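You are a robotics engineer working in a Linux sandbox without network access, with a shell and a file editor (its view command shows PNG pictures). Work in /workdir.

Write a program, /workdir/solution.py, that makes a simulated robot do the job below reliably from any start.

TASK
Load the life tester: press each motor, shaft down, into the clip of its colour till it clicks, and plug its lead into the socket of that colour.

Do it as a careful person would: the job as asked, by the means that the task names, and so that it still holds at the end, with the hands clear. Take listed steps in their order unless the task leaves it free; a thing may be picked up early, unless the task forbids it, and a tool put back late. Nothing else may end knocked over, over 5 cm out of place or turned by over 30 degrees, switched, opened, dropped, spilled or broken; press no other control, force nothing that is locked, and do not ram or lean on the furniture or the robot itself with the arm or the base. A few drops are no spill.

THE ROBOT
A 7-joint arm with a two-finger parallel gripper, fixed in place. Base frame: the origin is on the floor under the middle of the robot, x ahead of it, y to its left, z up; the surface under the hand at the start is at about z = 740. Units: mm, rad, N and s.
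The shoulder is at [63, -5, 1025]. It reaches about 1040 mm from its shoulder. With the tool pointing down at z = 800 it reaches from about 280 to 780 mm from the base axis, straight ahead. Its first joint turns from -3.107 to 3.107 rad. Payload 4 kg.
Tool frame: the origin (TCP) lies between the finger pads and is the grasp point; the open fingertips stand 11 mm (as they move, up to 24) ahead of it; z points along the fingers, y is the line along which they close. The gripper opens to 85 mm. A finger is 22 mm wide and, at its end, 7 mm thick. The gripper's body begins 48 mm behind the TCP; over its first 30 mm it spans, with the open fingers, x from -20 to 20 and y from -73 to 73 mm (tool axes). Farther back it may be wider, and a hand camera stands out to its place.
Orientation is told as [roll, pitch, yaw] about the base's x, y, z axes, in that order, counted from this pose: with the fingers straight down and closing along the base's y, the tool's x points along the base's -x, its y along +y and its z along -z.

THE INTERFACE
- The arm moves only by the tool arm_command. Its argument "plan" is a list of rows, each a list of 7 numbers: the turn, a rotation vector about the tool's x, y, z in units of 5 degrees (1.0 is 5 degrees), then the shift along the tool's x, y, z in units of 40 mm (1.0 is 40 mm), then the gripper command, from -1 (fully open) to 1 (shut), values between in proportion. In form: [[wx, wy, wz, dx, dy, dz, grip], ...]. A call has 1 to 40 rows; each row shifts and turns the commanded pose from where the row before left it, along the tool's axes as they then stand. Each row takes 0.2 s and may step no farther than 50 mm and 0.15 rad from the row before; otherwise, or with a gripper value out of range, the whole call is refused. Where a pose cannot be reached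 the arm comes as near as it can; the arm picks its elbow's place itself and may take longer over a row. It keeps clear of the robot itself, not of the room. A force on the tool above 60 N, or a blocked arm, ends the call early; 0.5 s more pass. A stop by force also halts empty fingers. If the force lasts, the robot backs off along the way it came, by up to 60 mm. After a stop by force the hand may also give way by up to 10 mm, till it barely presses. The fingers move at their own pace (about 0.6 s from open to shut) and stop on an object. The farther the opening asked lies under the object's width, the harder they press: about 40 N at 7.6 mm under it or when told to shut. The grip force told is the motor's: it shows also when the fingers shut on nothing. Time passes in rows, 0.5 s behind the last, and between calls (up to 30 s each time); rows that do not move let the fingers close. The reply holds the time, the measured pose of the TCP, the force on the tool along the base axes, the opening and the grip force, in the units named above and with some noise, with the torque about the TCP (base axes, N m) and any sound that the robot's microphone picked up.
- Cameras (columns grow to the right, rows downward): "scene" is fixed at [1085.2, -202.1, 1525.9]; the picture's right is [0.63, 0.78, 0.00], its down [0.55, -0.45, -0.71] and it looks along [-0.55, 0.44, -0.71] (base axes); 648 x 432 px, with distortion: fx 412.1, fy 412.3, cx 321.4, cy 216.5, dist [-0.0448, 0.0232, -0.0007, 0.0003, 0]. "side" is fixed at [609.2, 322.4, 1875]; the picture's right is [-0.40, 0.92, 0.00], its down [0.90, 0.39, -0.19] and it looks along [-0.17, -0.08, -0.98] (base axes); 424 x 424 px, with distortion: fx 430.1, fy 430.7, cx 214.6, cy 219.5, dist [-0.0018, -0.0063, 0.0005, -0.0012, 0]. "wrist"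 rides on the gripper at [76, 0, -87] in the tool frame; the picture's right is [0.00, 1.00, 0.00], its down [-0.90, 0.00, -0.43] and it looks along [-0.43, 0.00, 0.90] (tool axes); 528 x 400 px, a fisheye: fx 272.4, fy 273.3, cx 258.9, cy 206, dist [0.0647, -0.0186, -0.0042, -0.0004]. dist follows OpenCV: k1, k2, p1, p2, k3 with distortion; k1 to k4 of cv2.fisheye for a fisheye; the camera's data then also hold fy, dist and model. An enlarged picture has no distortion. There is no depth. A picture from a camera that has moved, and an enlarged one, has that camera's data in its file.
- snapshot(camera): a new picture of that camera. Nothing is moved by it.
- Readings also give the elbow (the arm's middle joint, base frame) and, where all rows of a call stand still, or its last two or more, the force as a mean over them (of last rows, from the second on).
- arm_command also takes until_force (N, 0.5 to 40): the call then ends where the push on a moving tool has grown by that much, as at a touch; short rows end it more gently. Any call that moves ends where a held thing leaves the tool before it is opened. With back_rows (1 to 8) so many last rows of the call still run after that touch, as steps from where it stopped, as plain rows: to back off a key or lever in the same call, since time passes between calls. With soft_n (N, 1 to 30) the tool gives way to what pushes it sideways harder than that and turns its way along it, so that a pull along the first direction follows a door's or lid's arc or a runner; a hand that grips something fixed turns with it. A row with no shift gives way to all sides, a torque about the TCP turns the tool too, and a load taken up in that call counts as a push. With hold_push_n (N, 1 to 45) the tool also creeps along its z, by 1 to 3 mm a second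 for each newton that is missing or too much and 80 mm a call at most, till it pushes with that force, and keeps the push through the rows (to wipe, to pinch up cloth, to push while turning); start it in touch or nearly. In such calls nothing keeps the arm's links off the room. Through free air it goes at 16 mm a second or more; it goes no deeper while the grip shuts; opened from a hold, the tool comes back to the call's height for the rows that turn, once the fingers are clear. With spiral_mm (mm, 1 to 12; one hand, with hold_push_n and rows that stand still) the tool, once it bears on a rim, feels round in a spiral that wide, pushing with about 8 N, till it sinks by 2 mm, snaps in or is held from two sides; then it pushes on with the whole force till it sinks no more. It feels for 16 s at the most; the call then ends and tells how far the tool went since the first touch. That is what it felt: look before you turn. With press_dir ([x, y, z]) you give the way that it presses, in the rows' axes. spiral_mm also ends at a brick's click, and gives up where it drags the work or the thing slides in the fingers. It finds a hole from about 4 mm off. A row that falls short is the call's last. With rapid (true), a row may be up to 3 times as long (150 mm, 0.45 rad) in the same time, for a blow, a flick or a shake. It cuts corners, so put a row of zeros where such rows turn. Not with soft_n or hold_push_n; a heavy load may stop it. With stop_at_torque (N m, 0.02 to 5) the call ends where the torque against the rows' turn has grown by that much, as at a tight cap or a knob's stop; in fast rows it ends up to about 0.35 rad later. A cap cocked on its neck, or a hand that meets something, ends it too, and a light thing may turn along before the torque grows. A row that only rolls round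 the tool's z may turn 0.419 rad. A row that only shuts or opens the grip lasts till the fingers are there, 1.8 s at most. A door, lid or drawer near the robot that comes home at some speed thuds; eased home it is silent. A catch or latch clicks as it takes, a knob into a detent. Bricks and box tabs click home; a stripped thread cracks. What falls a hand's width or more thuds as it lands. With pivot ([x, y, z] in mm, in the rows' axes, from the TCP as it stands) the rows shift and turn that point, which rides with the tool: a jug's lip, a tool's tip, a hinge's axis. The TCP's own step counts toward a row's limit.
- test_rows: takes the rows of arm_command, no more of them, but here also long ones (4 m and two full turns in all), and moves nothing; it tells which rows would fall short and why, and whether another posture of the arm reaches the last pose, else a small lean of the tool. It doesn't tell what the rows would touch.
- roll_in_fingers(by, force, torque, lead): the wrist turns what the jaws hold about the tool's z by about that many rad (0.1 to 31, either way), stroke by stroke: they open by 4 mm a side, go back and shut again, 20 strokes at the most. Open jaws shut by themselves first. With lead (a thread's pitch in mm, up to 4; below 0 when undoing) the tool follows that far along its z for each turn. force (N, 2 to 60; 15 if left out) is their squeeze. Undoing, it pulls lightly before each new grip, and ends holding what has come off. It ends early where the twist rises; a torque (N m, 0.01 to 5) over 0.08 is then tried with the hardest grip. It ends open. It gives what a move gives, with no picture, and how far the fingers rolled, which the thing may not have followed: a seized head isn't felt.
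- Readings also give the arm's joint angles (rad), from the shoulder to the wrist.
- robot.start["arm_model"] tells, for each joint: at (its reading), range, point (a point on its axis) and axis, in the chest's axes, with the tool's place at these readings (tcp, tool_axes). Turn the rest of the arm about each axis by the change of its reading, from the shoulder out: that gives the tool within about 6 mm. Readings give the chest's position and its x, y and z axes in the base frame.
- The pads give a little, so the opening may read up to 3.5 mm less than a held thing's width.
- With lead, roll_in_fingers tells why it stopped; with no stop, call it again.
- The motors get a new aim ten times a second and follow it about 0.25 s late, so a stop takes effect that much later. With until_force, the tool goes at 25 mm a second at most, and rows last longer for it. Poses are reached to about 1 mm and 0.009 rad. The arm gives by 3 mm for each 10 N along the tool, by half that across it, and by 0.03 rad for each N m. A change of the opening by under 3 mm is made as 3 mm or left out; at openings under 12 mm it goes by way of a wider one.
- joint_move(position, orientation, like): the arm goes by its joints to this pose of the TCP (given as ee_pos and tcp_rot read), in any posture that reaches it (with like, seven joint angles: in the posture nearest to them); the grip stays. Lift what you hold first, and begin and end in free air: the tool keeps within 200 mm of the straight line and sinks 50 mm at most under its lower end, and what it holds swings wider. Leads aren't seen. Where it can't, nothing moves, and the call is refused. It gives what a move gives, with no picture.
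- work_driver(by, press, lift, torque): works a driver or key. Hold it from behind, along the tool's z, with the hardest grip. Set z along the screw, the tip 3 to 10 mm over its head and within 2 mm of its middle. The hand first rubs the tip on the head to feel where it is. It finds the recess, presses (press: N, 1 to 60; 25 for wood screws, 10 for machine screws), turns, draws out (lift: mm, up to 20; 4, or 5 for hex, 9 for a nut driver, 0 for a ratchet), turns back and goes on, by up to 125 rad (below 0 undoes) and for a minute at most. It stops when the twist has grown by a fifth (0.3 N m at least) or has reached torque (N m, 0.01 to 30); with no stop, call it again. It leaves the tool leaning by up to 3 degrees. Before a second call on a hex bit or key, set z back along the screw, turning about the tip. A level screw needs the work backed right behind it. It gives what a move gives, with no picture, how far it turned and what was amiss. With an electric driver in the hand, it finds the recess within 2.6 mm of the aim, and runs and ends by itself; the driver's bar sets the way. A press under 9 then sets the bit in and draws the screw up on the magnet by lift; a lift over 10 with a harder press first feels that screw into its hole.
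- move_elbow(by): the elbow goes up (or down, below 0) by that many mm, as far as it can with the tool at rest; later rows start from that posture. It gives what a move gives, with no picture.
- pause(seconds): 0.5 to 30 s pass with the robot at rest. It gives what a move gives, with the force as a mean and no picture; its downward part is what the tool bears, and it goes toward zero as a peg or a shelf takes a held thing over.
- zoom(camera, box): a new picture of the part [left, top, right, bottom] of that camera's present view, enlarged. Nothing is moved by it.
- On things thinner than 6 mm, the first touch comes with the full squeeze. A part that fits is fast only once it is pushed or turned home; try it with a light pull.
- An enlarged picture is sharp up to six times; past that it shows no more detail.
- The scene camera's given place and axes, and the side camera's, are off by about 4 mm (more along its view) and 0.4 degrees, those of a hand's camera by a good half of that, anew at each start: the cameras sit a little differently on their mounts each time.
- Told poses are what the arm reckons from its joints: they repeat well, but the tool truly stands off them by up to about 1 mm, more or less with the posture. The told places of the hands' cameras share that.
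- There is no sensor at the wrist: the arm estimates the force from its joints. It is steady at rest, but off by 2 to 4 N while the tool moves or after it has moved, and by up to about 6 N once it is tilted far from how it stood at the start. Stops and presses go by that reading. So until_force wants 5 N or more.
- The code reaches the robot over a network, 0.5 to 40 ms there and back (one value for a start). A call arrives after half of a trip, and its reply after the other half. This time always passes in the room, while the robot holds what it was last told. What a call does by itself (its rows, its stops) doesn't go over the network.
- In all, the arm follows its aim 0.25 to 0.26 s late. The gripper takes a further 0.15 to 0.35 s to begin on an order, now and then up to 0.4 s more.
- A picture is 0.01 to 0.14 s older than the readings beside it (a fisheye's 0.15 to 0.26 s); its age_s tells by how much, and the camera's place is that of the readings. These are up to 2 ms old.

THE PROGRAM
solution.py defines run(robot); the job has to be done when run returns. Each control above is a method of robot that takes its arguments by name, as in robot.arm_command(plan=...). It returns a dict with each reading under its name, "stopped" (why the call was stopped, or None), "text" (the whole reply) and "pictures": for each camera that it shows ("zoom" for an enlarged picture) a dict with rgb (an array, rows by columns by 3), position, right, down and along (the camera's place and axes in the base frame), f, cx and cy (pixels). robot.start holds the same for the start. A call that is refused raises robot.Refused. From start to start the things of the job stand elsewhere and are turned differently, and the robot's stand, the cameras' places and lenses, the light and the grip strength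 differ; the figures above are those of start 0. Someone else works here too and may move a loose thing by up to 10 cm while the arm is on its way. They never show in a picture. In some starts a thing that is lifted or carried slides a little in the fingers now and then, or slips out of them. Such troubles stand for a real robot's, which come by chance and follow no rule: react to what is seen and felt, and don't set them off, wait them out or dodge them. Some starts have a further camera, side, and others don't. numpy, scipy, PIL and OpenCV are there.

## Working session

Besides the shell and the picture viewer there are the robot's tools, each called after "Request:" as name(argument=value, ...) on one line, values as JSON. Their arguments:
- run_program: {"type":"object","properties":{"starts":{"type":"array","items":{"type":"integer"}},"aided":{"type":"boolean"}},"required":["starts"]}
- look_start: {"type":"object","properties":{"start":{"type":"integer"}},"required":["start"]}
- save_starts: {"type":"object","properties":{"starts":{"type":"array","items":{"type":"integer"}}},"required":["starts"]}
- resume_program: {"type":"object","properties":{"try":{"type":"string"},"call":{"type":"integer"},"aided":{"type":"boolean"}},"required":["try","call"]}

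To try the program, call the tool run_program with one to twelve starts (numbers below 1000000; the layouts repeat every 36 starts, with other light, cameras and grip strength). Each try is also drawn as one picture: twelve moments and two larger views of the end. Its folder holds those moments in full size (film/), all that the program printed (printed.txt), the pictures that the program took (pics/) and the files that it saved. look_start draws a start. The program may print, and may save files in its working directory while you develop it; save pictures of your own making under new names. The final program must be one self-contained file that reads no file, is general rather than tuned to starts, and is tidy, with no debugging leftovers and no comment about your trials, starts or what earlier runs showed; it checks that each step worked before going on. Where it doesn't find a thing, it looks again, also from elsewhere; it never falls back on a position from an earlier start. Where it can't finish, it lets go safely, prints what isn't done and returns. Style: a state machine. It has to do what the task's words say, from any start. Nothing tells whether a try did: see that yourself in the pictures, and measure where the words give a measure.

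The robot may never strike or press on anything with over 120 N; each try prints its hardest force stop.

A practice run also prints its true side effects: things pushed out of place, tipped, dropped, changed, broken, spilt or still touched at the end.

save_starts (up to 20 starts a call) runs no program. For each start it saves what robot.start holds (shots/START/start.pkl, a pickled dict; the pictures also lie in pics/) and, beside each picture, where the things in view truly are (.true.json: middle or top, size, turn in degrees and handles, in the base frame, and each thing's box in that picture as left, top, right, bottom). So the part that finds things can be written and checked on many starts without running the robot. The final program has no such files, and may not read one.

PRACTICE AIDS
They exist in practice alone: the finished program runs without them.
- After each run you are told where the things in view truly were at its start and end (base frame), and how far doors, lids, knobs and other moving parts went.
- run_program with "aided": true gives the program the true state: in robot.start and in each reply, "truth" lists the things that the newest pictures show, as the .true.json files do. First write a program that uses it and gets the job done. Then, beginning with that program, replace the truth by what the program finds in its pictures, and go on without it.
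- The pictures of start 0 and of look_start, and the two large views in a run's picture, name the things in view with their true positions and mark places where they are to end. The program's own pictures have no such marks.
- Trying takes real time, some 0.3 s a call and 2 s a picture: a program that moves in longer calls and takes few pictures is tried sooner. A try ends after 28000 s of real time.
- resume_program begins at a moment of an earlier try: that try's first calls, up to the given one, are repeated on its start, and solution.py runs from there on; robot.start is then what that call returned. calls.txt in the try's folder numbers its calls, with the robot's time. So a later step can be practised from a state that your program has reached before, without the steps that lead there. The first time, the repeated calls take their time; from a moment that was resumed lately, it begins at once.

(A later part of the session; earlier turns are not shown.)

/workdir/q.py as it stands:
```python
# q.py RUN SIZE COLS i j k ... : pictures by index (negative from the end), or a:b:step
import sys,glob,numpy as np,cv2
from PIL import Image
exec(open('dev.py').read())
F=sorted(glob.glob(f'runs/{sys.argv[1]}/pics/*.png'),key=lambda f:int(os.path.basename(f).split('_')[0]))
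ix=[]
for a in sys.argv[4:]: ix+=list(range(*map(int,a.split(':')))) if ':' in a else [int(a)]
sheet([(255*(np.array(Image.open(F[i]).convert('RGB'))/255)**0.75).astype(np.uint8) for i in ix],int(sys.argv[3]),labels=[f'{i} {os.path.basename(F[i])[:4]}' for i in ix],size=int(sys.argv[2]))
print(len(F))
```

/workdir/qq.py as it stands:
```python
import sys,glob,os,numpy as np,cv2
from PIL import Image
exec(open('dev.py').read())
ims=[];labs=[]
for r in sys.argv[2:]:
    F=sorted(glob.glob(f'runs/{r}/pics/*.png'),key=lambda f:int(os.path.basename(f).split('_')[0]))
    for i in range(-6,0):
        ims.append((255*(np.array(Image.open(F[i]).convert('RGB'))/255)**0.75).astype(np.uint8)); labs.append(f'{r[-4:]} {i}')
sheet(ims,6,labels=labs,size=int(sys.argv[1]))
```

View /workdir/tmp/b1.png

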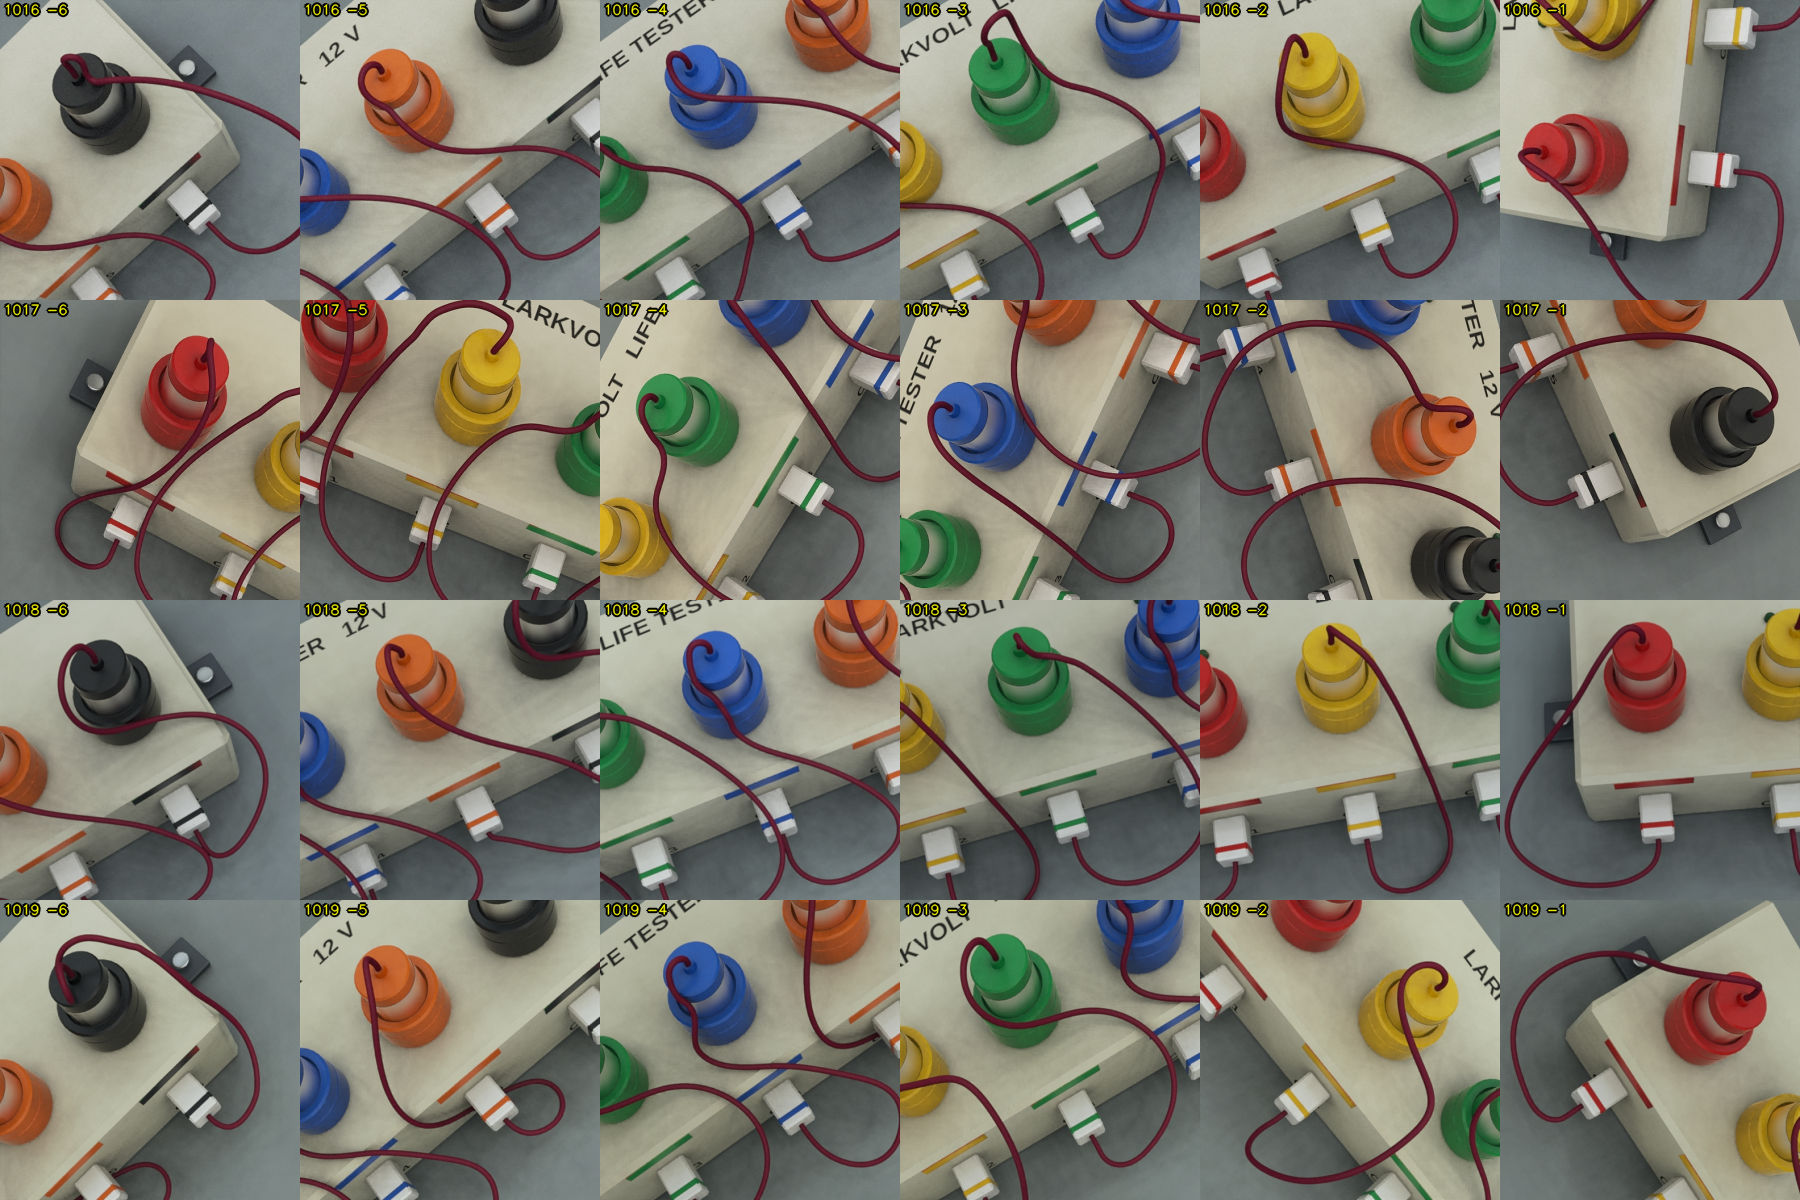

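View /workdir/tmp/b2.png

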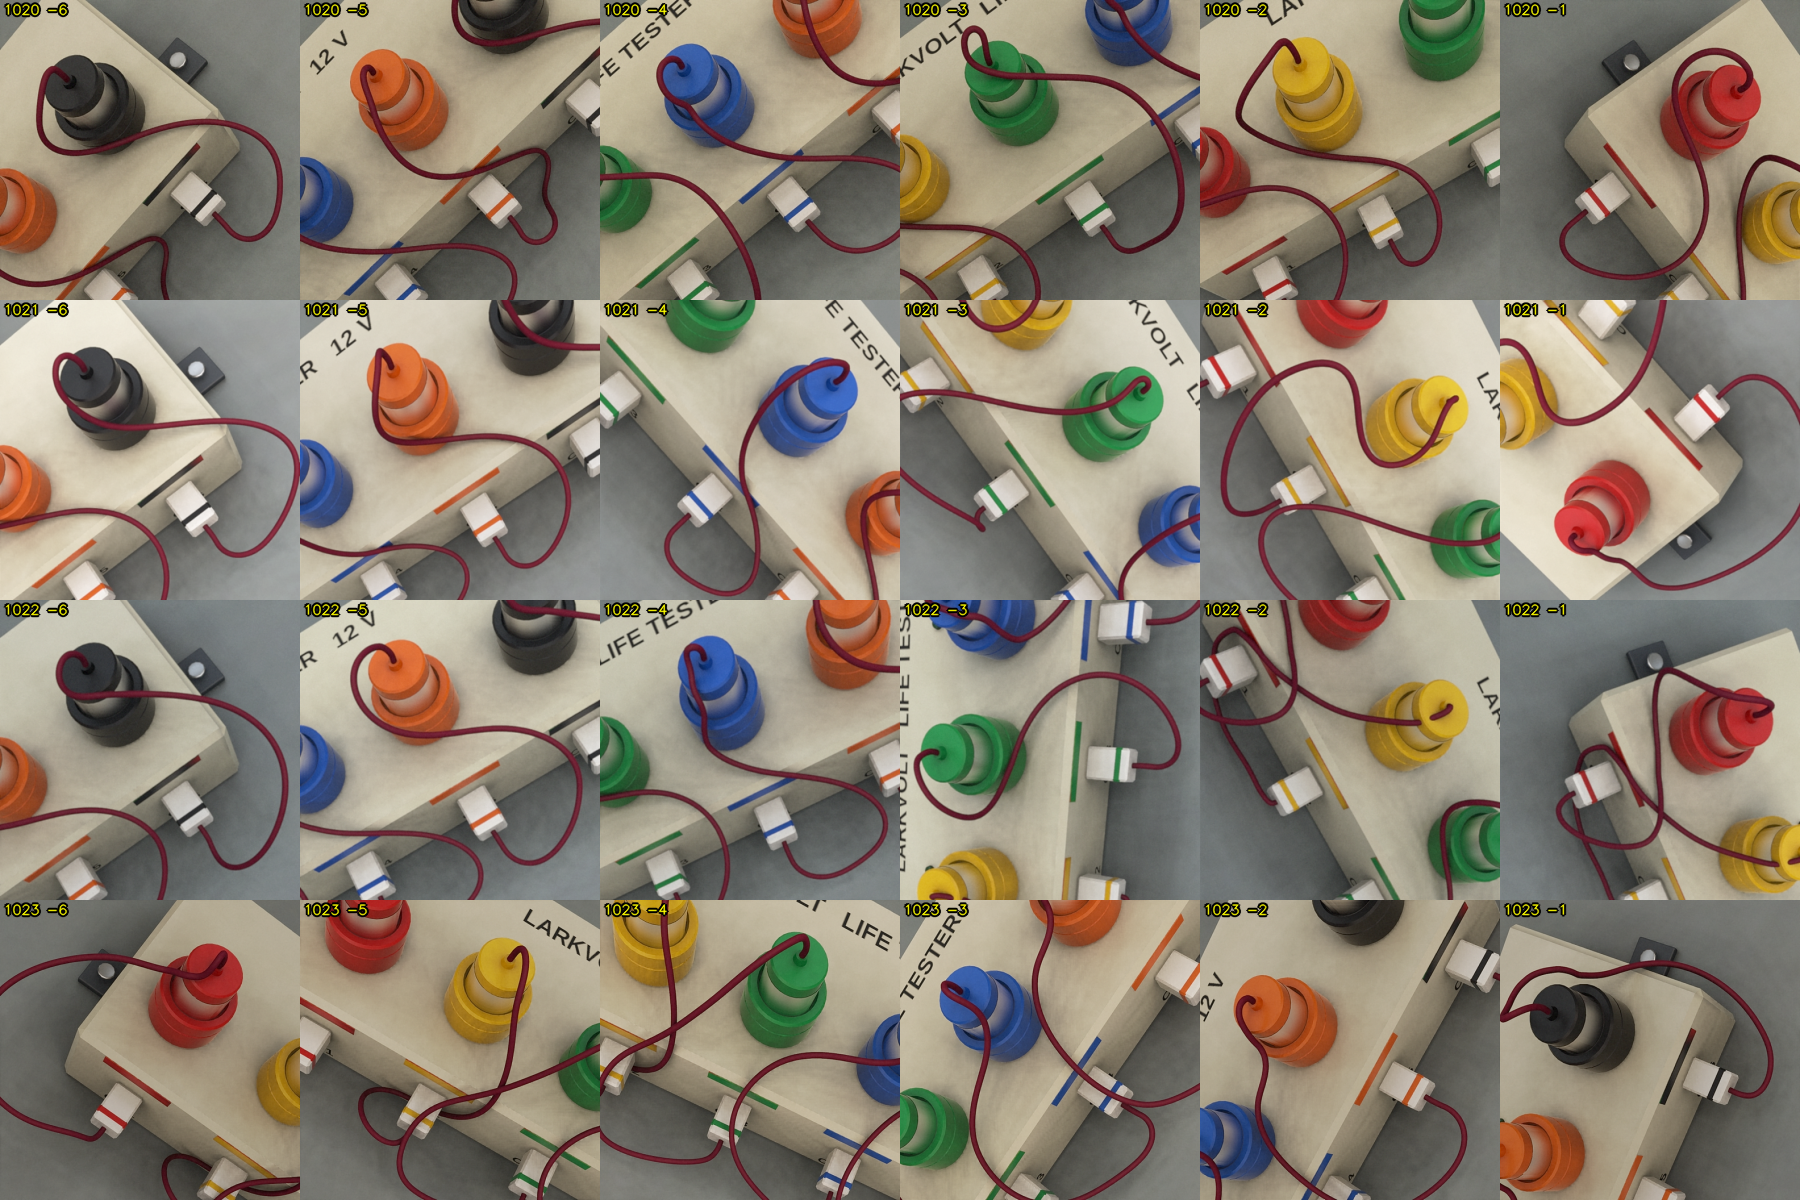

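```bash
cd /workdir && python q.py 049_start1022 700 2 -2 -1; cat runs/049_start1022/printed.txt | tail -20
```

```text
131
Orange: the plug isn't to be seen.
Red: the plug isn't flush in its socket.
Red: the plug isn't flush in its socket.
Yellow: the plug isn't flush in its socket.
Yellow: the plug isn't flush in its socket.
Red: the plug isn't flush in its socket.
Yellow: the plug isn't flush in its socket.
The yellow plug is in its socket, but doesn't sit flush.
```

View /workdir/tmp/a.png

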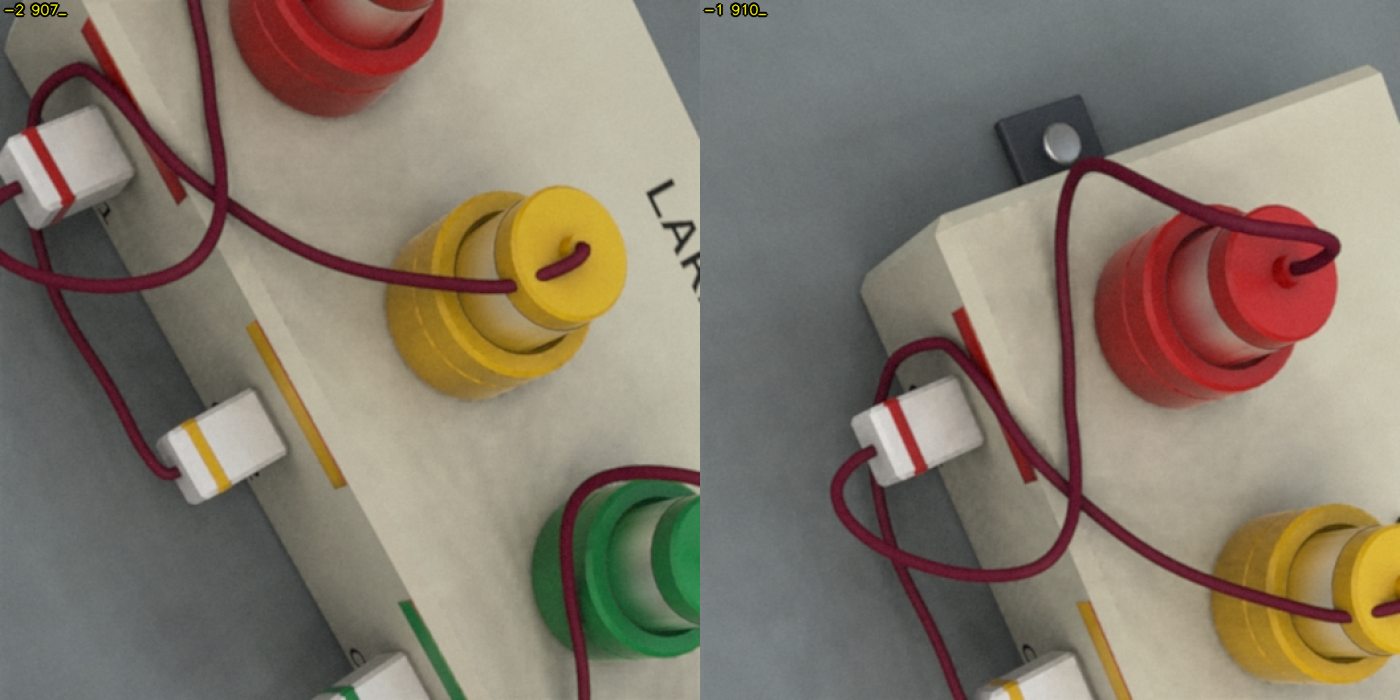

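Request:
run_program(starts=[1024,1025,1026,1027,1028,1029,1030,1031,1032,1033,1034,1035], aided=false)

```text
start 1024: the simulator could not run this start; take another

start 1025: the program ran to its end; ended at 1984 s after 836 calls; force stops 0; side effects: none; picture: runs/050_start1025/film.png
truly, at the start (base frame, mm): motor lead middle [469.0, 607.0, 745.0]; red test motor middle [441.0, 544.0, 753.0], turned 80.0 degrees; red-banded plug middle [546.0, 695.0, 747.0], turned -150.0 degrees; motor lead middle [672.0, 108.0, 744.0]; yellow test motor middle [721.0, 119.0, 752.0], turned -59.0 degrees; yellow-banded plug middle [582.0, 129.0, 746.0], turned -11.0 degrees; motor lead middle [268.0, 583.0, 751.0]; green test motor middle [197.0, 620.0, 752.0], turned -87.0 degrees; green-banded plug middle [385.0, 563.0, 746.0], turned -51.0 degrees; motor lead middle [772.0, 40.0, 756.0]; blue test motor middle [720.0, 8.0, 752.0], turned 44.0 degrees; blue-banded plug middle [848.0, 123.0, 746.0], turned -31.0 degrees; motor lead middle [212.0, 482.0, 754.0]; orange test motor middle [152.0, 426.0, 752.0], turned -142.0 degrees; orange-banded plug middle [314.0, 541.0, 747.0], turned -44.0 degrees; motor lead middle [734.0, 76.0, 751.0]
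truly, at the end (base frame, mm): motor lead middle [436.0, 425.0, 801.0]; red test motor middle [456.0, 463.0, 810.0], turned 65.0 degrees; red-banded plug middle [423.0, 430.0, 767.0], turned -45.0 degrees; motor lead middle [488.0, 366.0, 790.0]; yellow test motor middle [500.0, 419.0, 810.0], turned -136.0 degrees; yellow-banded plug middle [467.0, 386.0, 767.0], turned -45.0 degrees; motor lead middle [541.0, 317.0, 789.0]; green test motor middle [544.0, 375.0, 810.0], turned 18.0 degrees; green-banded plug middle [511.0, 342.0, 767.0], turned 135.0 degrees; motor lead middle [567.0, 273.0, 800.0]; blue test motor middle [588.0, 332.0, 810.0], turned 155.0 degrees; blue-banded plug middle [555.0, 299.0, 767.0], turned -45.0 degrees; motor lead middle [613.0, 251.0, 803.0]; orange test motor middle [632.0, 288.0, 810.0], turned -9.0 degrees; orange-banded plug middle [599.0, 255.0, 767.0], turned -45.0 degrees; motor lead middle [670.0, 200.0, 787.0]
Black: the motor isn't to be seen.
Black: it had to be moved aside again.
Black: it had to be moved aside again.
Blue: it had to be moved aside again.
Black: the motor isn't to be seen.
Black: the plug isn't to be seen.
Black: the motor isn't to be seen.
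Black: the plug isn't to be seen.
Blue: it had to be moved aside again.
Black: the grip didn't take.
Yellow: it had to be moved aside again.

start 1026: the program ran to its end; ended at 1237 s after 532 calls; force stops 0; side effects: none; picture: runs/050_start1026/film.png
truly, at the start (base frame, mm): motor lead middle [519.0, 71.0, 744.0]; red test motor middle [465.0, 72.0, 752.0], turned -6.0 degrees; red-banded plug middle [637.0, 77.0, 746.0], turned -76.0 degrees; motor lead middle [379.0, -355.0, 746.0]; yellow test motor middle [348.0, -239.0, 752.0], turned 166.0 degrees; yellow-banded plug middle [471.0, -427.0, 746.0], turned -98.0 degrees; motor lead middle [480.0, 186.0, 744.0]; green test motor middle [417.0, 170.0, 752.0], turned 32.0 degrees; green-banded plug middle [595.0, 190.0, 747.0], turned 152.0 degrees; motor lead middle [629.0, -568.0, 746.0]; blue test motor middle [705.0, -528.0, 752.0], turned -19.0 degrees; blue-banded plug middle [651.0, -546.0, 746.0], turned -102.0 degrees; motor lead middle [508.0, 17.0, 749.0]; orange test motor middle [566.0, -35.0, 752.0], turned 138.0 degrees; orange-banded plug middle [439.0, 110.0, 749.0], turned 140.0 degrees; motor lead middle [625.0, -560.0, 748.0]
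truly, at the end (base frame, mm): motor lead middle [554.0, -65.0, 788.0]; red test motor middle [600.0, -95.0, 810.0], turned 14.0 degrees; red-banded plug middle [553.0, -95.0, 767.0], turned 90.0 degrees; motor lead middle [551.0, -171.0, 796.0]; yellow test motor middle [600.0, -157.0, 810.0], turned 9.0 degrees; yellow-banded plug middle [553.0, -157.0, 767.0], turned -90.0 degrees; motor lead middle [556.0, -233.0, 803.0]; green test motor middle [600.0, -219.0, 810.0], turned 35.0 degrees; green-banded plug middle [553.0, -219.0, 767.0], turned -90.0 degrees; motor lead middle [546.0, -302.0, 799.0]; blue test motor middle [600.0, -281.0, 810.0], turned -37.0 degrees; blue-banded plug middle [553.0, -281.0, 767.0], turned -90.0 degrees; motor lead middle [562.0, -357.0, 801.0]; orange test motor middle [600.0, -343.0, 810.0], turned -31.0 degrees; orange-banded plug middle [553.0, -343.0, 767.0], turned -90.0 degrees; motor lead middle [554.0, -422.0, 795.0]

start 1027: the program ran to its end; ended at 1223 s after 498 calls; force stops 0; side effects: none; picture: runs/050_start1027/film.png
truly, at the start (base frame, mm): motor lead middle [545.0, 117.0, 746.0]; red test motor middle [471.0, 133.0, 752.0], turned -42.0 degrees; red-banded plug middle [637.0, 129.0, 746.0], turned -94.0 degrees; motor lead middle [539.0, -462.0, 751.0]; yellow test motor middle [471.0, -438.0, 752.0], turned 97.0 degrees; yellow-banded plug middle [637.0, -442.0, 746.0], turned -80.0 degrees; motor lead middle [435.0, 137.0, 750.0]; green test motor middle [490.0, 204.0, 752.0], turned -43.0 degrees; green-banded plug middle [475.0, 53.0, 746.0], turned -102.0 degrees; motor lead middle [527.0, -544.0, 749.0]; blue test motor middle [464.0, -553.0, 752.0], turned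 18.0 degrees; blue-banded plug middle [637.0, -559.0, 746.0], turned -108.0 degrees; motor lead middle [525.0, 199.0, 746.0]; orange test motor middle [440.0, 228.0, 752.0], turned -118.0 degrees; orange-banded plug middle [637.0, 191.0, 746.0], turned -109.0 degrees; motor lead middle [515.0, -488.0, 746.0]
truly, at the end (base frame, mm): motor lead middle [564.0, -61.0, 805.0]; red test motor middle [600.0, -45.0, 810.0], turned 12.0 degrees; red-banded plug middle [553.0, -45.0, 767.0], turned -90.0 degrees; motor lead middle [571.0, -104.0, 804.0]; yellow test motor middle [600.0, -107.0, 810.0], turned -70.0 degrees; yellow-banded plug middle [553.0, -107.0, 767.0], turned -90.0 degrees; motor lead middle [564.0, -173.0, 802.0]; green test motor middle [600.0, -169.0, 810.0], turned -43.0 degrees; green-banded plug middle [553.0, -169.0, 767.0], turned -90.0 degrees; motor lead middle [563.0, -246.0, 805.0]; blue test motor middle [600.0, -231.0, 810.0], turned 19.0 degrees; blue-banded plug middle [553.0, -231.0, 767.0], turned -90.0 degrees; motor lead middle [554.0, -313.0, 798.0]; orange test motor middle [600.0, -293.0, 810.0], turned -13.0 degrees; orange-banded plug middle [553.0, -293.0, 767.0], turned -90.0 degrees; motor lead middle [559.0, -376.0, 794.0]
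Black: the motor has come loose.
Blue: the carry was given up.
Green: the grip didn't take.
Green: the carry was given up.

start 1028: the program ran to its end; ended at 1961 s after 809 calls; force stops 0; side effects: none; picture: runs/050_start1028/film.png
truly, at the start (base frame, mm): motor lead middle [543.0, 75.0, 746.0]; red test motor middle [470.0, 85.0, 752.0], turned -31.0 degrees; red-banded plug middle [637.0, 80.0, 746.0], turned -103.0 degrees; motor lead middle [640.0, -515.0, 746.0]; yellow test motor middle [729.0, -496.0, 752.0], turned -47.0 degrees; yellow-banded plug middle [673.0, -487.0, 746.0], turned -102.0 degrees; motor lead middle [474.0, -161.0, 743.0]; green test motor middle [412.0, -222.0, 752.0], turned -147.0 degrees; green-banded plug middle [537.0, -56.0, 746.0], turned -59.0 degrees; motor lead middle [509.0, -681.0, 748.0]; blue test motor middle [523.0, -670.0, 752.0], turned 63.0 degrees; blue-banded plug middle [541.0, -633.0, 746.0], turned -90.0 degrees; motor lead middle [518.0, 132.0, 746.0]; orange test motor middle [467.0, 130.0, 752.0], turned -21.0 degrees; orange-banded plug middle [637.0, 138.0, 746.0], turned -84.0 degrees; motor lead middle [494.0, -676.0, 745.0]
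truly, at the end (base frame, mm): motor lead middle [565.0, -111.0, 805.0]; red test motor middle [600.0, -95.0, 810.0], turned 11.0 degrees; red-banded plug middle [553.0, -95.0, 767.0], turned -90.0 degrees; motor lead middle [553.0, -189.0, 795.0]; yellow test motor middle [600.0, -157.0, 810.0], turned 55.0 degrees; yellow-banded plug middle [553.0, -157.0, 767.0], turned -90.0 degrees; motor lead middle [554.0, -251.0, 788.0]; green test motor middle [600.0, -219.0, 810.0], turned 9.0 degrees; green-banded plug middle [553.0, -219.0, 767.0], turned -89.0 degrees; motor lead middle [558.0, -269.0, 798.0]; blue test motor middle [600.0, -281.0, 810.0], turned -35.0 degrees; blue-banded plug middle [552.0, -282.0, 768.0], turned 94.0 degrees; motor lead middle [545.0, -362.0, 797.0]; orange test motor middle [600.0, -343.0, 810.0], turned -12.0 degrees; orange-banded plug middle [553.0, -343.0, 767.0], turned 90.0 degrees; motor lead middle [561.0, -427.0, 790.0]
Green: the grip didn't take.
Green: the grip didn't take.
Green: the carry was given up.
Blue: the plug isn't flush in its socket.
Blue: the plug isn't flush in its socket.
Blue: the carry was given up.
Blue: the plug isn't flush in its socket.
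The blue plug is in its socket, but doesn't sit flush.

start 1029: the program ran to its end; ended at 1152 s after 532 calls; force stops 0; side effects: none; picture: runs/050_start1029/film.png
truly, at the start (base frame, mm): motor lead middle [205.0, 604.0, 745.0]; red test motor middle [176.0, 560.0, 752.0], turned 43.0 degrees; red-banded plug middle [287.0, 685.0, 746.0], turned -70.0 degrees; motor lead middle [482.0, 201.0, 746.0]; yellow test motor middle [412.0, 290.0, 752.0], turned 54.0 degrees; yellow-banded plug middle [572.0, 205.0, 746.0], turned -46.0 degrees; motor lead middle [245.0, 554.0, 749.0]; green test motor middle [212.0, 510.0, 752.0], turned 3.0 degrees; green-banded plug middle [331.0, 640.0, 746.0], turned -45.0 degrees; motor lead middle [695.0, 110.0, 745.0]; blue test motor middle [663.0, 68.0, 752.0], turned 19.0 degrees; blue-banded plug middle [775.0, 196.0, 746.0], turned -64.0 degrees; motor lead middle [163.0, 635.0, 743.0]; orange test motor middle [115.0, 601.0, 752.0], turned 118.0 degrees; orange-banded plug middle [247.0, 724.0, 746.0], turned -29.0 degrees; motor lead middle [632.0, 38.0, 754.0]
truly, at the end (base frame, mm): motor lead middle [329.0, 523.0, 790.0]; red test motor middle [385.0, 534.0, 810.0], turned 27.0 degrees; red-banded plug middle [352.0, 501.0, 767.0], turned 135.0 degrees; motor lead middle [378.0, 478.0, 794.0]; yellow test motor middle [429.0, 490.0, 810.0], turned 46.0 degrees; yellow-banded plug middle [396.0, 457.0, 767.0], turned -45.0 degrees; motor lead middle [423.0, 444.0, 798.0]; green test motor middle [473.0, 446.0, 810.0], turned 27.0 degrees; green-banded plug middle [440.0, 413.0, 767.0], turned -45.0 degrees; motor lead middle [463.0, 387.0, 787.0]; blue test motor middle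 [517.0, 402.0, 810.0], turned 22.0 degrees; blue-banded plug middle [484.0, 369.0, 767.0], turned 135.0 degrees; motor lead middle [515.0, 333.0, 792.0]; orange test motor middle [561.0, 358.0, 810.0], turned 58.0 degrees; orange-banded plug middle [528.0, 326.0, 767.0], turned 135.0 degrees; motor lead middle [573.0, 276.0, 813.0]
Green: it slipped out of the fingers.
Orange: the carry was given up.
Orange: it slipped out of the fingers.

start 1030: the program ran to its end; ended at 1517 s after 599 calls; force stops 0; side effects: none; picture: runs/050_start1030/film.png
truly, at the start (base frame, mm): motor lead middle [643.0, 87.0, 744.0]; red test motor middle [731.0, 74.0, 752.0], turned 45.0 degrees; red-banded plug middle [665.0, 116.0, 746.0], turned -92.0 degrees; motor lead middle [619.0, -448.0, 746.0]; yellow test motor middle [672.0, -491.0, 752.0], turned -89.0 degrees; yellow-banded plug middle [695.0, -427.0, 746.0], turned -128.0 degrees; motor lead middle [605.0, 192.0, 749.0]; green test motor middle [640.0, 294.0, 752.0], turned 40.0 degrees; green-banded plug middle [592.0, 97.0, 746.0], turned -114.0 degrees; motor lead middle [575.0, -577.0, 746.0]; blue test motor middle [617.0, -565.0, 752.0], turned -10.0 degrees; blue-banded plug middle [640.0, -540.0, 746.0], turned -81.0 degrees; motor lead middle [514.0, 190.0, 743.0]; orange test motor middle [457.0, 194.0, 752.0], turned 64.0 degrees; orange-banded plug middle [637.0, 189.0, 746.0], turned -94.0 degrees; motor lead middle [514.0, -500.0, 752.0]
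truly, at the end (base frame, mm): motor lead middle [551.0, -72.0, 794.0]; red test motor middle [600.0, -45.0, 810.0], turned 17.0 degrees; red-banded plug middle [553.0, -45.0, 767.0], turned -90.0 degrees; motor lead middle [552.0, -138.0, 800.0]; yellow test motor middle [600.0, -107.0, 810.0], turned -11.0 degrees; yellow-banded plug middle [553.0, -107.0, 767.0], turned 90.0 degrees; motor lead middle [555.0, -185.0, 797.0]; green test motor middle [600.0, -169.0, 810.0], turned -50.0 degrees; green-banded plug middle [553.0, -169.0, 767.0], turned -90.0 degrees; motor lead middle [564.0, -228.0, 807.0]; blue test motor middle [600.0, -231.0, 810.0], turned -11.0 degrees; blue-banded plug middle [553.0, -231.0, 767.0], turned 90.0 degrees; motor lead middle [553.0, -322.0, 794.0]; orange test motor middle [600.0, -293.0, 810.0], turned 14.0 degrees; orange-banded plug middle [553.0, -293.0, 767.0], turned 90.0 degrees; motor lead middle [577.0, -385.0, 808.0]
Black: it had to be moved aside again.
Black: it had to be moved aside again.

start 1031: the program ran to its end; ended at 2301 s after 1069 calls; force stops 0; side effects: none; picture: runs/050_start1031/film.png
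truly, at the start (base frame, mm): motor lead middle [382.0, 416.0, 752.0]; red test motor middle [341.0, 375.0, 752.0], turned -32.0 degrees; red-banded plug middle [466.0, 504.0, 746.0], turned -30.0 degrees; motor lead middle [796.0, -88.0, 747.0]; yellow test motor middle [876.0, -166.0, 752.0], turned -100.0 degrees; yellow-banded plug middle [736.0, -6.0, 746.0], turned -16.0 degrees; motor lead middle [483.0, 339.0, 753.0]; green test motor middle [496.0, 357.0, 752.0], turned -31.0 degrees; green-banded plug middle [461.0, 359.0, 746.0], turned -46.0 degrees; motor lead middle [876.0, 69.0, 747.0]; blue test motor middle [905.0, 131.0, 752.0], turned 66.0 degrees; blue-banded plug middle [879.0, 94.0, 746.0], turned -26.0 degrees; motor lead middle [381.0, 480.0, 746.0]; orange test motor middle [311.0, 451.0, 752.0], turned -99.0 degrees; orange-banded plug middle [385.0, 573.0, 746.0], turned -43.0 degrees; motor lead middle [830.0, -22.0, 754.0]
truly, at the end (base frame, mm): motor lead middle [511.0, 350.0, 789.0]; red test motor middle [562.0, 357.0, 810.0], turned 101.0 degrees; red-banded plug middle [529.0, 324.0, 767.0], turned -45.0 degrees; motor lead middle [580.0, 274.0, 799.0]; yellow test motor middle [606.0, 313.0, 810.0], turned 30.0 degrees; yellow-banded plug middle [573.0, 280.0, 767.0], turned -45.0 degrees; motor lead middle [637.0, 219.0, 800.0]; green test motor middle [650.0, 269.0, 810.0], turned -129.0 degrees; green-banded plug middle [617.0, 236.0, 767.0], turned -45.0 degrees; motor lead middle [681.0, 180.0, 793.0]; blue test motor middle [694.0, 225.0, 810.0], turned -18.0 degrees; blue-banded plug middle [660.0, 192.0, 768.0], turned -43.0 degrees; motor lead middle [709.0, 145.0, 790.0]; orange test motor middle [738.0, 182.0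, 810.0], turned 78.0 degrees; orange-banded plug middle [703.0, 149.0, 766.0], turned -49.0 degrees; motor lead middle [751.0, 80.0, 806.0]
Blue: it slipped out of the fingers.
Blue: the grip didn't take.
Blue: the carry was given up.
Green: the grip didn't take.
Orange: the plug isn't flush in its socket.
Orange: the plug isn't flush in its socket.
Orange: it slipped out of the fingers.
Orange: it slipped out of the fingers.
Blue: the plug isn't flush in its socket.
Orange: the plug isn't flush in its socket.
Blue: the plug isn't flush in its socket.
Blue: the plug isn't flush in its socket.
The orange plug is in its socket, but doesn't sit flush.
The blue plug is in its socket, but doesn't sit flush.

start 1032: the program ran to its end; ended at 1647 s after 683 calls; force stops 0; side effects: none; picture: runs/050_start1032/film.png
truly, at the start (base frame, mm): motor lead middle [469.0, -68.0, 745.0]; red test motor middle [490.0, -144.0, 752.0], turned 105.0 degrees; red-banded plug middle [465.0, 49.0, 747.0], turned -86.0 degrees; motor lead middle [465.0, -490.0, 745.0]; yellow test motor middle [414.0, -477.0, 752.0], turned 55.0 degrees; yellow-banded plug middle [587.0, -492.0, 746.0], turned -81.0 degrees; motor lead middle [379.0, -110.0, 744.0]; green test motor middle [300.0, -176.0, 752.0], turned -102.0 degrees; green-banded plug middle [458.0, -29.0, 746.0], turned -78.0 degrees; motor lead middle [455.0, -482.0, 744.0]; blue test motor middle [455.0, -408.0, 752.0], turned 163.0 degrees; blue-banded plug middle [469.0, -547.0, 746.0], turned -62.0 degrees; motor lead middle [610.0, 189.0, 745.0]; orange test motor middle [666.0, 235.0, 752.0], turned -159.0 degrees; orange-banded plug middle [621.0, 158.0, 746.0], turned -85.0 degrees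; motor lead middle [473.0, -550.0, 748.0]
truly, at the end (base frame, mm): motor lead middle [507.0, -66.0, 799.0]; red test motor middle [550.0, -95.0, 810.0], turned 11.0 degrees; red-banded plug middle [503.0, -95.0, 767.0], turned -90.0 degrees; motor lead middle [490.0, -141.0, 818.0]; yellow test motor middle [550.0, -157.0, 810.0], turned 19.0 degrees; yellow-banded plug middle [503.0, -157.0, 767.0], turned -90.0 degrees; motor lead middle [505.0, -238.0, 795.0]; green test motor middle [550.0, -219.0, 810.0], turned 7.0 degrees; green-banded plug middle [503.0, -219.0, 767.0], turned -90.0 degrees; motor lead middle [495.0, -294.0, 789.0]; blue test motor middle [550.0, -281.0, 810.0], turned -73.0 degrees; blue-banded plug middle [503.0, -281.0, 767.0], turned 90.0 degrees; motor lead middle [508.0, -361.0, 796.0]; orange test motor middle [550.0, -343.0, 810.0], turned 11.0 degrees; orange-banded plug middle [503.0, -343.0, 767.0], turned -90.0 degrees; motor lead middle [510.0, -415.0, 798.0]
Black: the motor isn't to be seen.
Black: the grip didn't take.
Black: the grip didn't take.
Black: the grip didn't take.
Black: the grip didn't take.
Black: the grip didn't take.
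Black: it had to be moved aside again.
Black: it had to be moved aside again.
Black: the plug isn't flush in its socket.

start 1033: the program ran to its end; ended at 7989 s after 4514 calls; force stops 2, the hardest at 68 N; side effects: none; picture: runs/050_start1033/film.png
truly, at the start (base frame, mm): motor lead middle [518.0, 177.0, 743.0]; red test motor middle [462.0, 187.0, 752.0], turned 30.0 degrees; red-banded plug middle [637.0, 176.0, 746.0], turned -64.0 degrees; motor lead middle [603.0, -482.0, 748.0]; yellow test motor middle [647.0, -456.0, 752.0], turned -132.0 degrees; yellow-banded plug middle [591.0, -429.0, 746.0], turned -78.0 degrees; motor lead middle [498.0, 204.0, 746.0]; green test motor middle [562.0, 290.0, 752.0], turned 69.0 degrees; green-banded plug middle [496.0, 105.0, 746.0], turned -88.0 degrees; motor lead middle [521.0, -510.0, 744.0]; blue test motor middle [468.0, -518.0, 752.0], turned 13.0 degrees; blue-banded plug middle [637.0, -509.0, 746.0], turned -112.0 degrees; motor lead middle [514.0, 252.0, 745.0]; orange test motor middle [456.0, 243.0, 752.0], turned 76.0 degrees; orange-banded plug middle [637.0, 239.0, 746.0], turned -89.0 degrees; motor lead middle [682.0, -432.0, 745.0]
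truly, at the end (base frame, mm): motor lead middle [534.0, -28.0, 781.0]; red test motor middle [600.0, 5.0, 812.0], turned 101.0 degrees; red-banded plug middle [446.0, -49.0, 747.0], turned 161.0 degrees; motor lead middle [550.0, -95.0, 813.0]; yellow test motor middle [600.0, -57.0, 810.0], turned -32.0 degrees; yellow-banded plug middle [553.0, -57.0, 767.0], turned -90.0 degrees; motor lead middle [551.0, -99.0, 784.0]; green test motor middle [600.0, -120.0, 810.0], turned 5.0 degrees; green-banded plug middle [553.0, -119.0, 767.0], turned -90.0 degrees; motor lead middle [557.0, -196.0, 797.0]; blue test motor middle [600.0, -181.0, 810.0], turned -12.0 degrees; blue-banded plug middle [553.0, -181.0, 767.0], turned 90.0 degrees; motor lead middle [501.0, -240.0, 778.0]; orange test motor middle [616.0, -216.0, 802.0], turned -104.0 degrees; orange-banded plug middle [446.0, -270.0, 746.0], turned 2.0 degrees; motor lead middle [557.0, -326.0, 790.0]
Orange: it slipped out of the fingers.
Orange: there is no motor in the clip.
Orange: the motor isn't to be seen.
Orange: it had to be moved aside again.
Orange: there is no motor in the clip.
Orange: the carry was given up.
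Orange: it had to be moved aside again.
Orange: there is no motor in the clip.
Orange: the carry was given up.
Orange: it had to be moved aside again.
Orange: there is no motor in the clip.
Orange: the carry was given up.
Orange: the motor isn't to be seen.
Orange: the carry was given up.
Red: there is no motor in the clip.
Orange: the motor isn't to be seen.
Orange: the carry was given up.
Orange: the motor isn't to be seen.
Orange: the grip didn't take.
Red: the carry was given up.
Red: the motor isn't to be seen.
Orange: the motor isn't to be seen.
Orange: the carry was given up.
Red: the carry was given up.
Red: it had to be moved aside again.
Black: there is no motor in the clip.
Black: the grip didn't take.
Orange: the motor isn't to be seen.
Orange: the carry was given up.
Orange: the motor isn't to be seen.
Orange: the carry was given up.
Red: there is no motor in the clip.
Red: the carry was given up.
Red: there is no motor in the clip.
Red: the carry was given up.
Red: it slipped out of the fingers.
Red: there is no motor in the clip.
Red: the carry was given up.
Red: there is no motor in the clip.
Red: the motor isn't to be seen.
Yellow: the motor has come loose.
Red: the carry was given up.
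Red: the motor has come loose.
Red: the carry was given up.
Red: the motor has come loose.
Red: there is no motor in the clip.
Red: the carry was given up.
Red: the grip didn't take.
Red: the grip didn't take.
Red: the motor has come loose.
Red: the carry was given up.
Yellow: the plug isn't flush in its socket.
Yellow: the grip didn't take.
Not done: the orange motor is not home in its clip.
Not done: the orange lead is not plugged in.
Not done: the red lead is not plugged in.

start 1034: the program ran to its end; ended at 1391 s after 566 calls; force stops 0; side effects: none; picture: runs/050_start1034/film.png
truly, at the start (base frame, mm): motor lead middle [681.0, 281.0, 744.0]; red test motor middle [708.0, 279.0, 753.0], turned 136.0 degrees; red-banded plug middle [662.0, 244.0, 746.0], turned -93.0 degrees; motor lead middle [602.0, -263.0, 760.0]; yellow test motor middle [663.0, -332.0, 752.0], turned 10.0 degrees; yellow-banded plug middle [562.0, -201.0, 746.0], turned -55.0 degrees; motor lead middle [435.0, 184.0, 745.0]; green test motor middle [409.0, 125.0, 752.0], turned -85.0 degrees; green-banded plug middle [488.0, 218.0, 746.0], turned -95.0 degrees; motor lead middle [525.0, -366.0, 744.0]; blue test motor middle [471.0, -366.0, 752.0], turned -113.0 degrees; blue-banded plug middle [637.0, -364.0, 746.0], turned -62.0 degrees; motor lead middle [485.0, 451.0, 745.0]; orange test motor middle [439.0, 402.0, 752.0], turned 58.0 degrees; orange-banded plug middle [585.0, 509.0, 747.0], turned 179.0 degrees; motor lead middle [447.0, -284.0, 756.0]
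truly, at the end (base frame, mm): motor lead middle [554.0, 128.0, 789.0]; red test motor middle [600.0, 155.0, 810.0], turned 102.0 degrees; red-banded plug middle [553.0, 155.0, 767.0], turned 90.0 degrees; motor lead middle [551.0, 65.0, 798.0]; yellow test motor middle [600.0, 93.0, 810.0], turned 32.0 degrees; yellow-banded plug middle [553.0, 93.0, 767.0], turned -90.0 degrees; motor lead middle [559.0, 49.0, 801.0]; green test motor middle [600.0, 31.0, 810.0], turned 38.0 degrees; green-banded plug middle [553.0, 31.0, 767.0], turned -90.0 degrees; motor lead middle [551.0, -41.0, 790.0]; blue test motor middle [600.0, -31.0, 810.0], turned 30.0 degrees; blue-banded plug middle [553.0, -31.0, 767.0], turned 90.0 degrees; motor lead middle [556.0, -65.0, 799.0]; orange test motor middle [600.0, -93.0, 810.0], turned -11.0 degrees; orange-banded plug middle [553.0, -93.0, 767.0], turned -90.0 degrees; motor lead middle [551.0, -123.0, 793.0]
Red: it slipped out of the fingers.
Red: it had to be moved aside again.
Red: it had to be moved aside again.
Red: it had to be moved aside again.

start 1035: the program ran to its end; ended at 1726 s after 690 calls; force stops 0; side effects: none; picture: runs/050_start1035/film.png
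truly, at the start (base frame, mm): motor lead middle [483.0, -26.0, 745.0]; red test motor middle [503.0, 66.0, 752.0], turned 51.0 degrees; red-banded plug middle [453.0, -53.0, 746.0], turned -105.0 degrees; motor lead middle [642.0, -577.0, 748.0]; yellow test motor middle [693.0, -593.0, 752.0], turned -14.0 degrees; yellow-banded plug middle [688.0, -503.0, 746.0], turned -78.0 degrees; motor lead middle [518.0, 21.0, 751.0]; green test motor middle [463.0, 27.0, 752.0], turned 23.0 degrees; green-banded plug middle [636.0, 18.0, 746.0], turned -85.0 degrees; motor lead middle [702.0, -708.0, 748.0]; blue test motor middle [729.0, -685.0, 752.0], turned 110.0 degrees; blue-banded plug middle [660.0, -678.0, 746.0], turned -74.0 degrees; motor lead middle [681.0, -61.0, 745.0]; orange test motor middle [719.0, -69.0, 752.0], turned 130.0 degrees; orange-banded plug middle [702.0, 4.0, 746.0], turned -83.0 degrees; motor lead middle [673.0, -467.0, 762.0]
truly, at the end (base frame, mm): motor lead middle [551.0, -113.0, 811.0]; red test motor middle [600.0, -95.0, 810.0], turned -32.0 degrees; red-banded plug middle [553.0, -95.0, 767.0], turned -90.0 degrees; motor lead middle [550.0, -182.0, 788.0]; yellow test motor middle [600.0, -157.0, 810.0], turned -44.0 degrees; yellow-banded plug middle [553.0, -157.0, 767.0], turned -90.0 degrees; motor lead middle [559.0, -236.0, 790.0]; green test motor middle [600.0, -219.0, 810.0], turned 29.0 degrees; green-banded plug middle [553.0, -219.0, 767.0], turned -90.0 degrees; motor lead middle [545.0, -304.0, 803.0]; blue test motor middle [600.0, -281.0, 810.0], turned -26.0 degrees; blue-banded plug middle [553.0, -281.0, 767.0], turned -90.0 degrees; motor lead middle [562.0, -364.0, 812.0]; orange test motor middle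 [600.0, -343.0, 810.0], turned 46.0 degrees; orange-banded plug middle [553.0, -343.0, 767.0], turned -90.0 degrees; motor lead middle [532.0, -417.0, 810.0]
Black: the carry was given up.
Orange: it slipped out of the fingers.
Blue: the grip didn't take.
Blue: the carry was given up.
Blue: the plug isn't to be seen.
Green: it had to be moved aside again.
Blue: the carry was given up.
Blue: it slipped out of the fingers.
```

```bash
cd /workdir; python qq.py 300 050_start1028 050_start1031 050_start1033; wc -l src/*
```

```text
    86 src/a_base.py
   158 src/b_shapes.py
   205 src/c_view.py
   206 src/d_find.py
   272 src/e_arm.py
   367 src/f_plan.py
   711 src/g_job.py
    39 src/z_log.py
  2044 total
```

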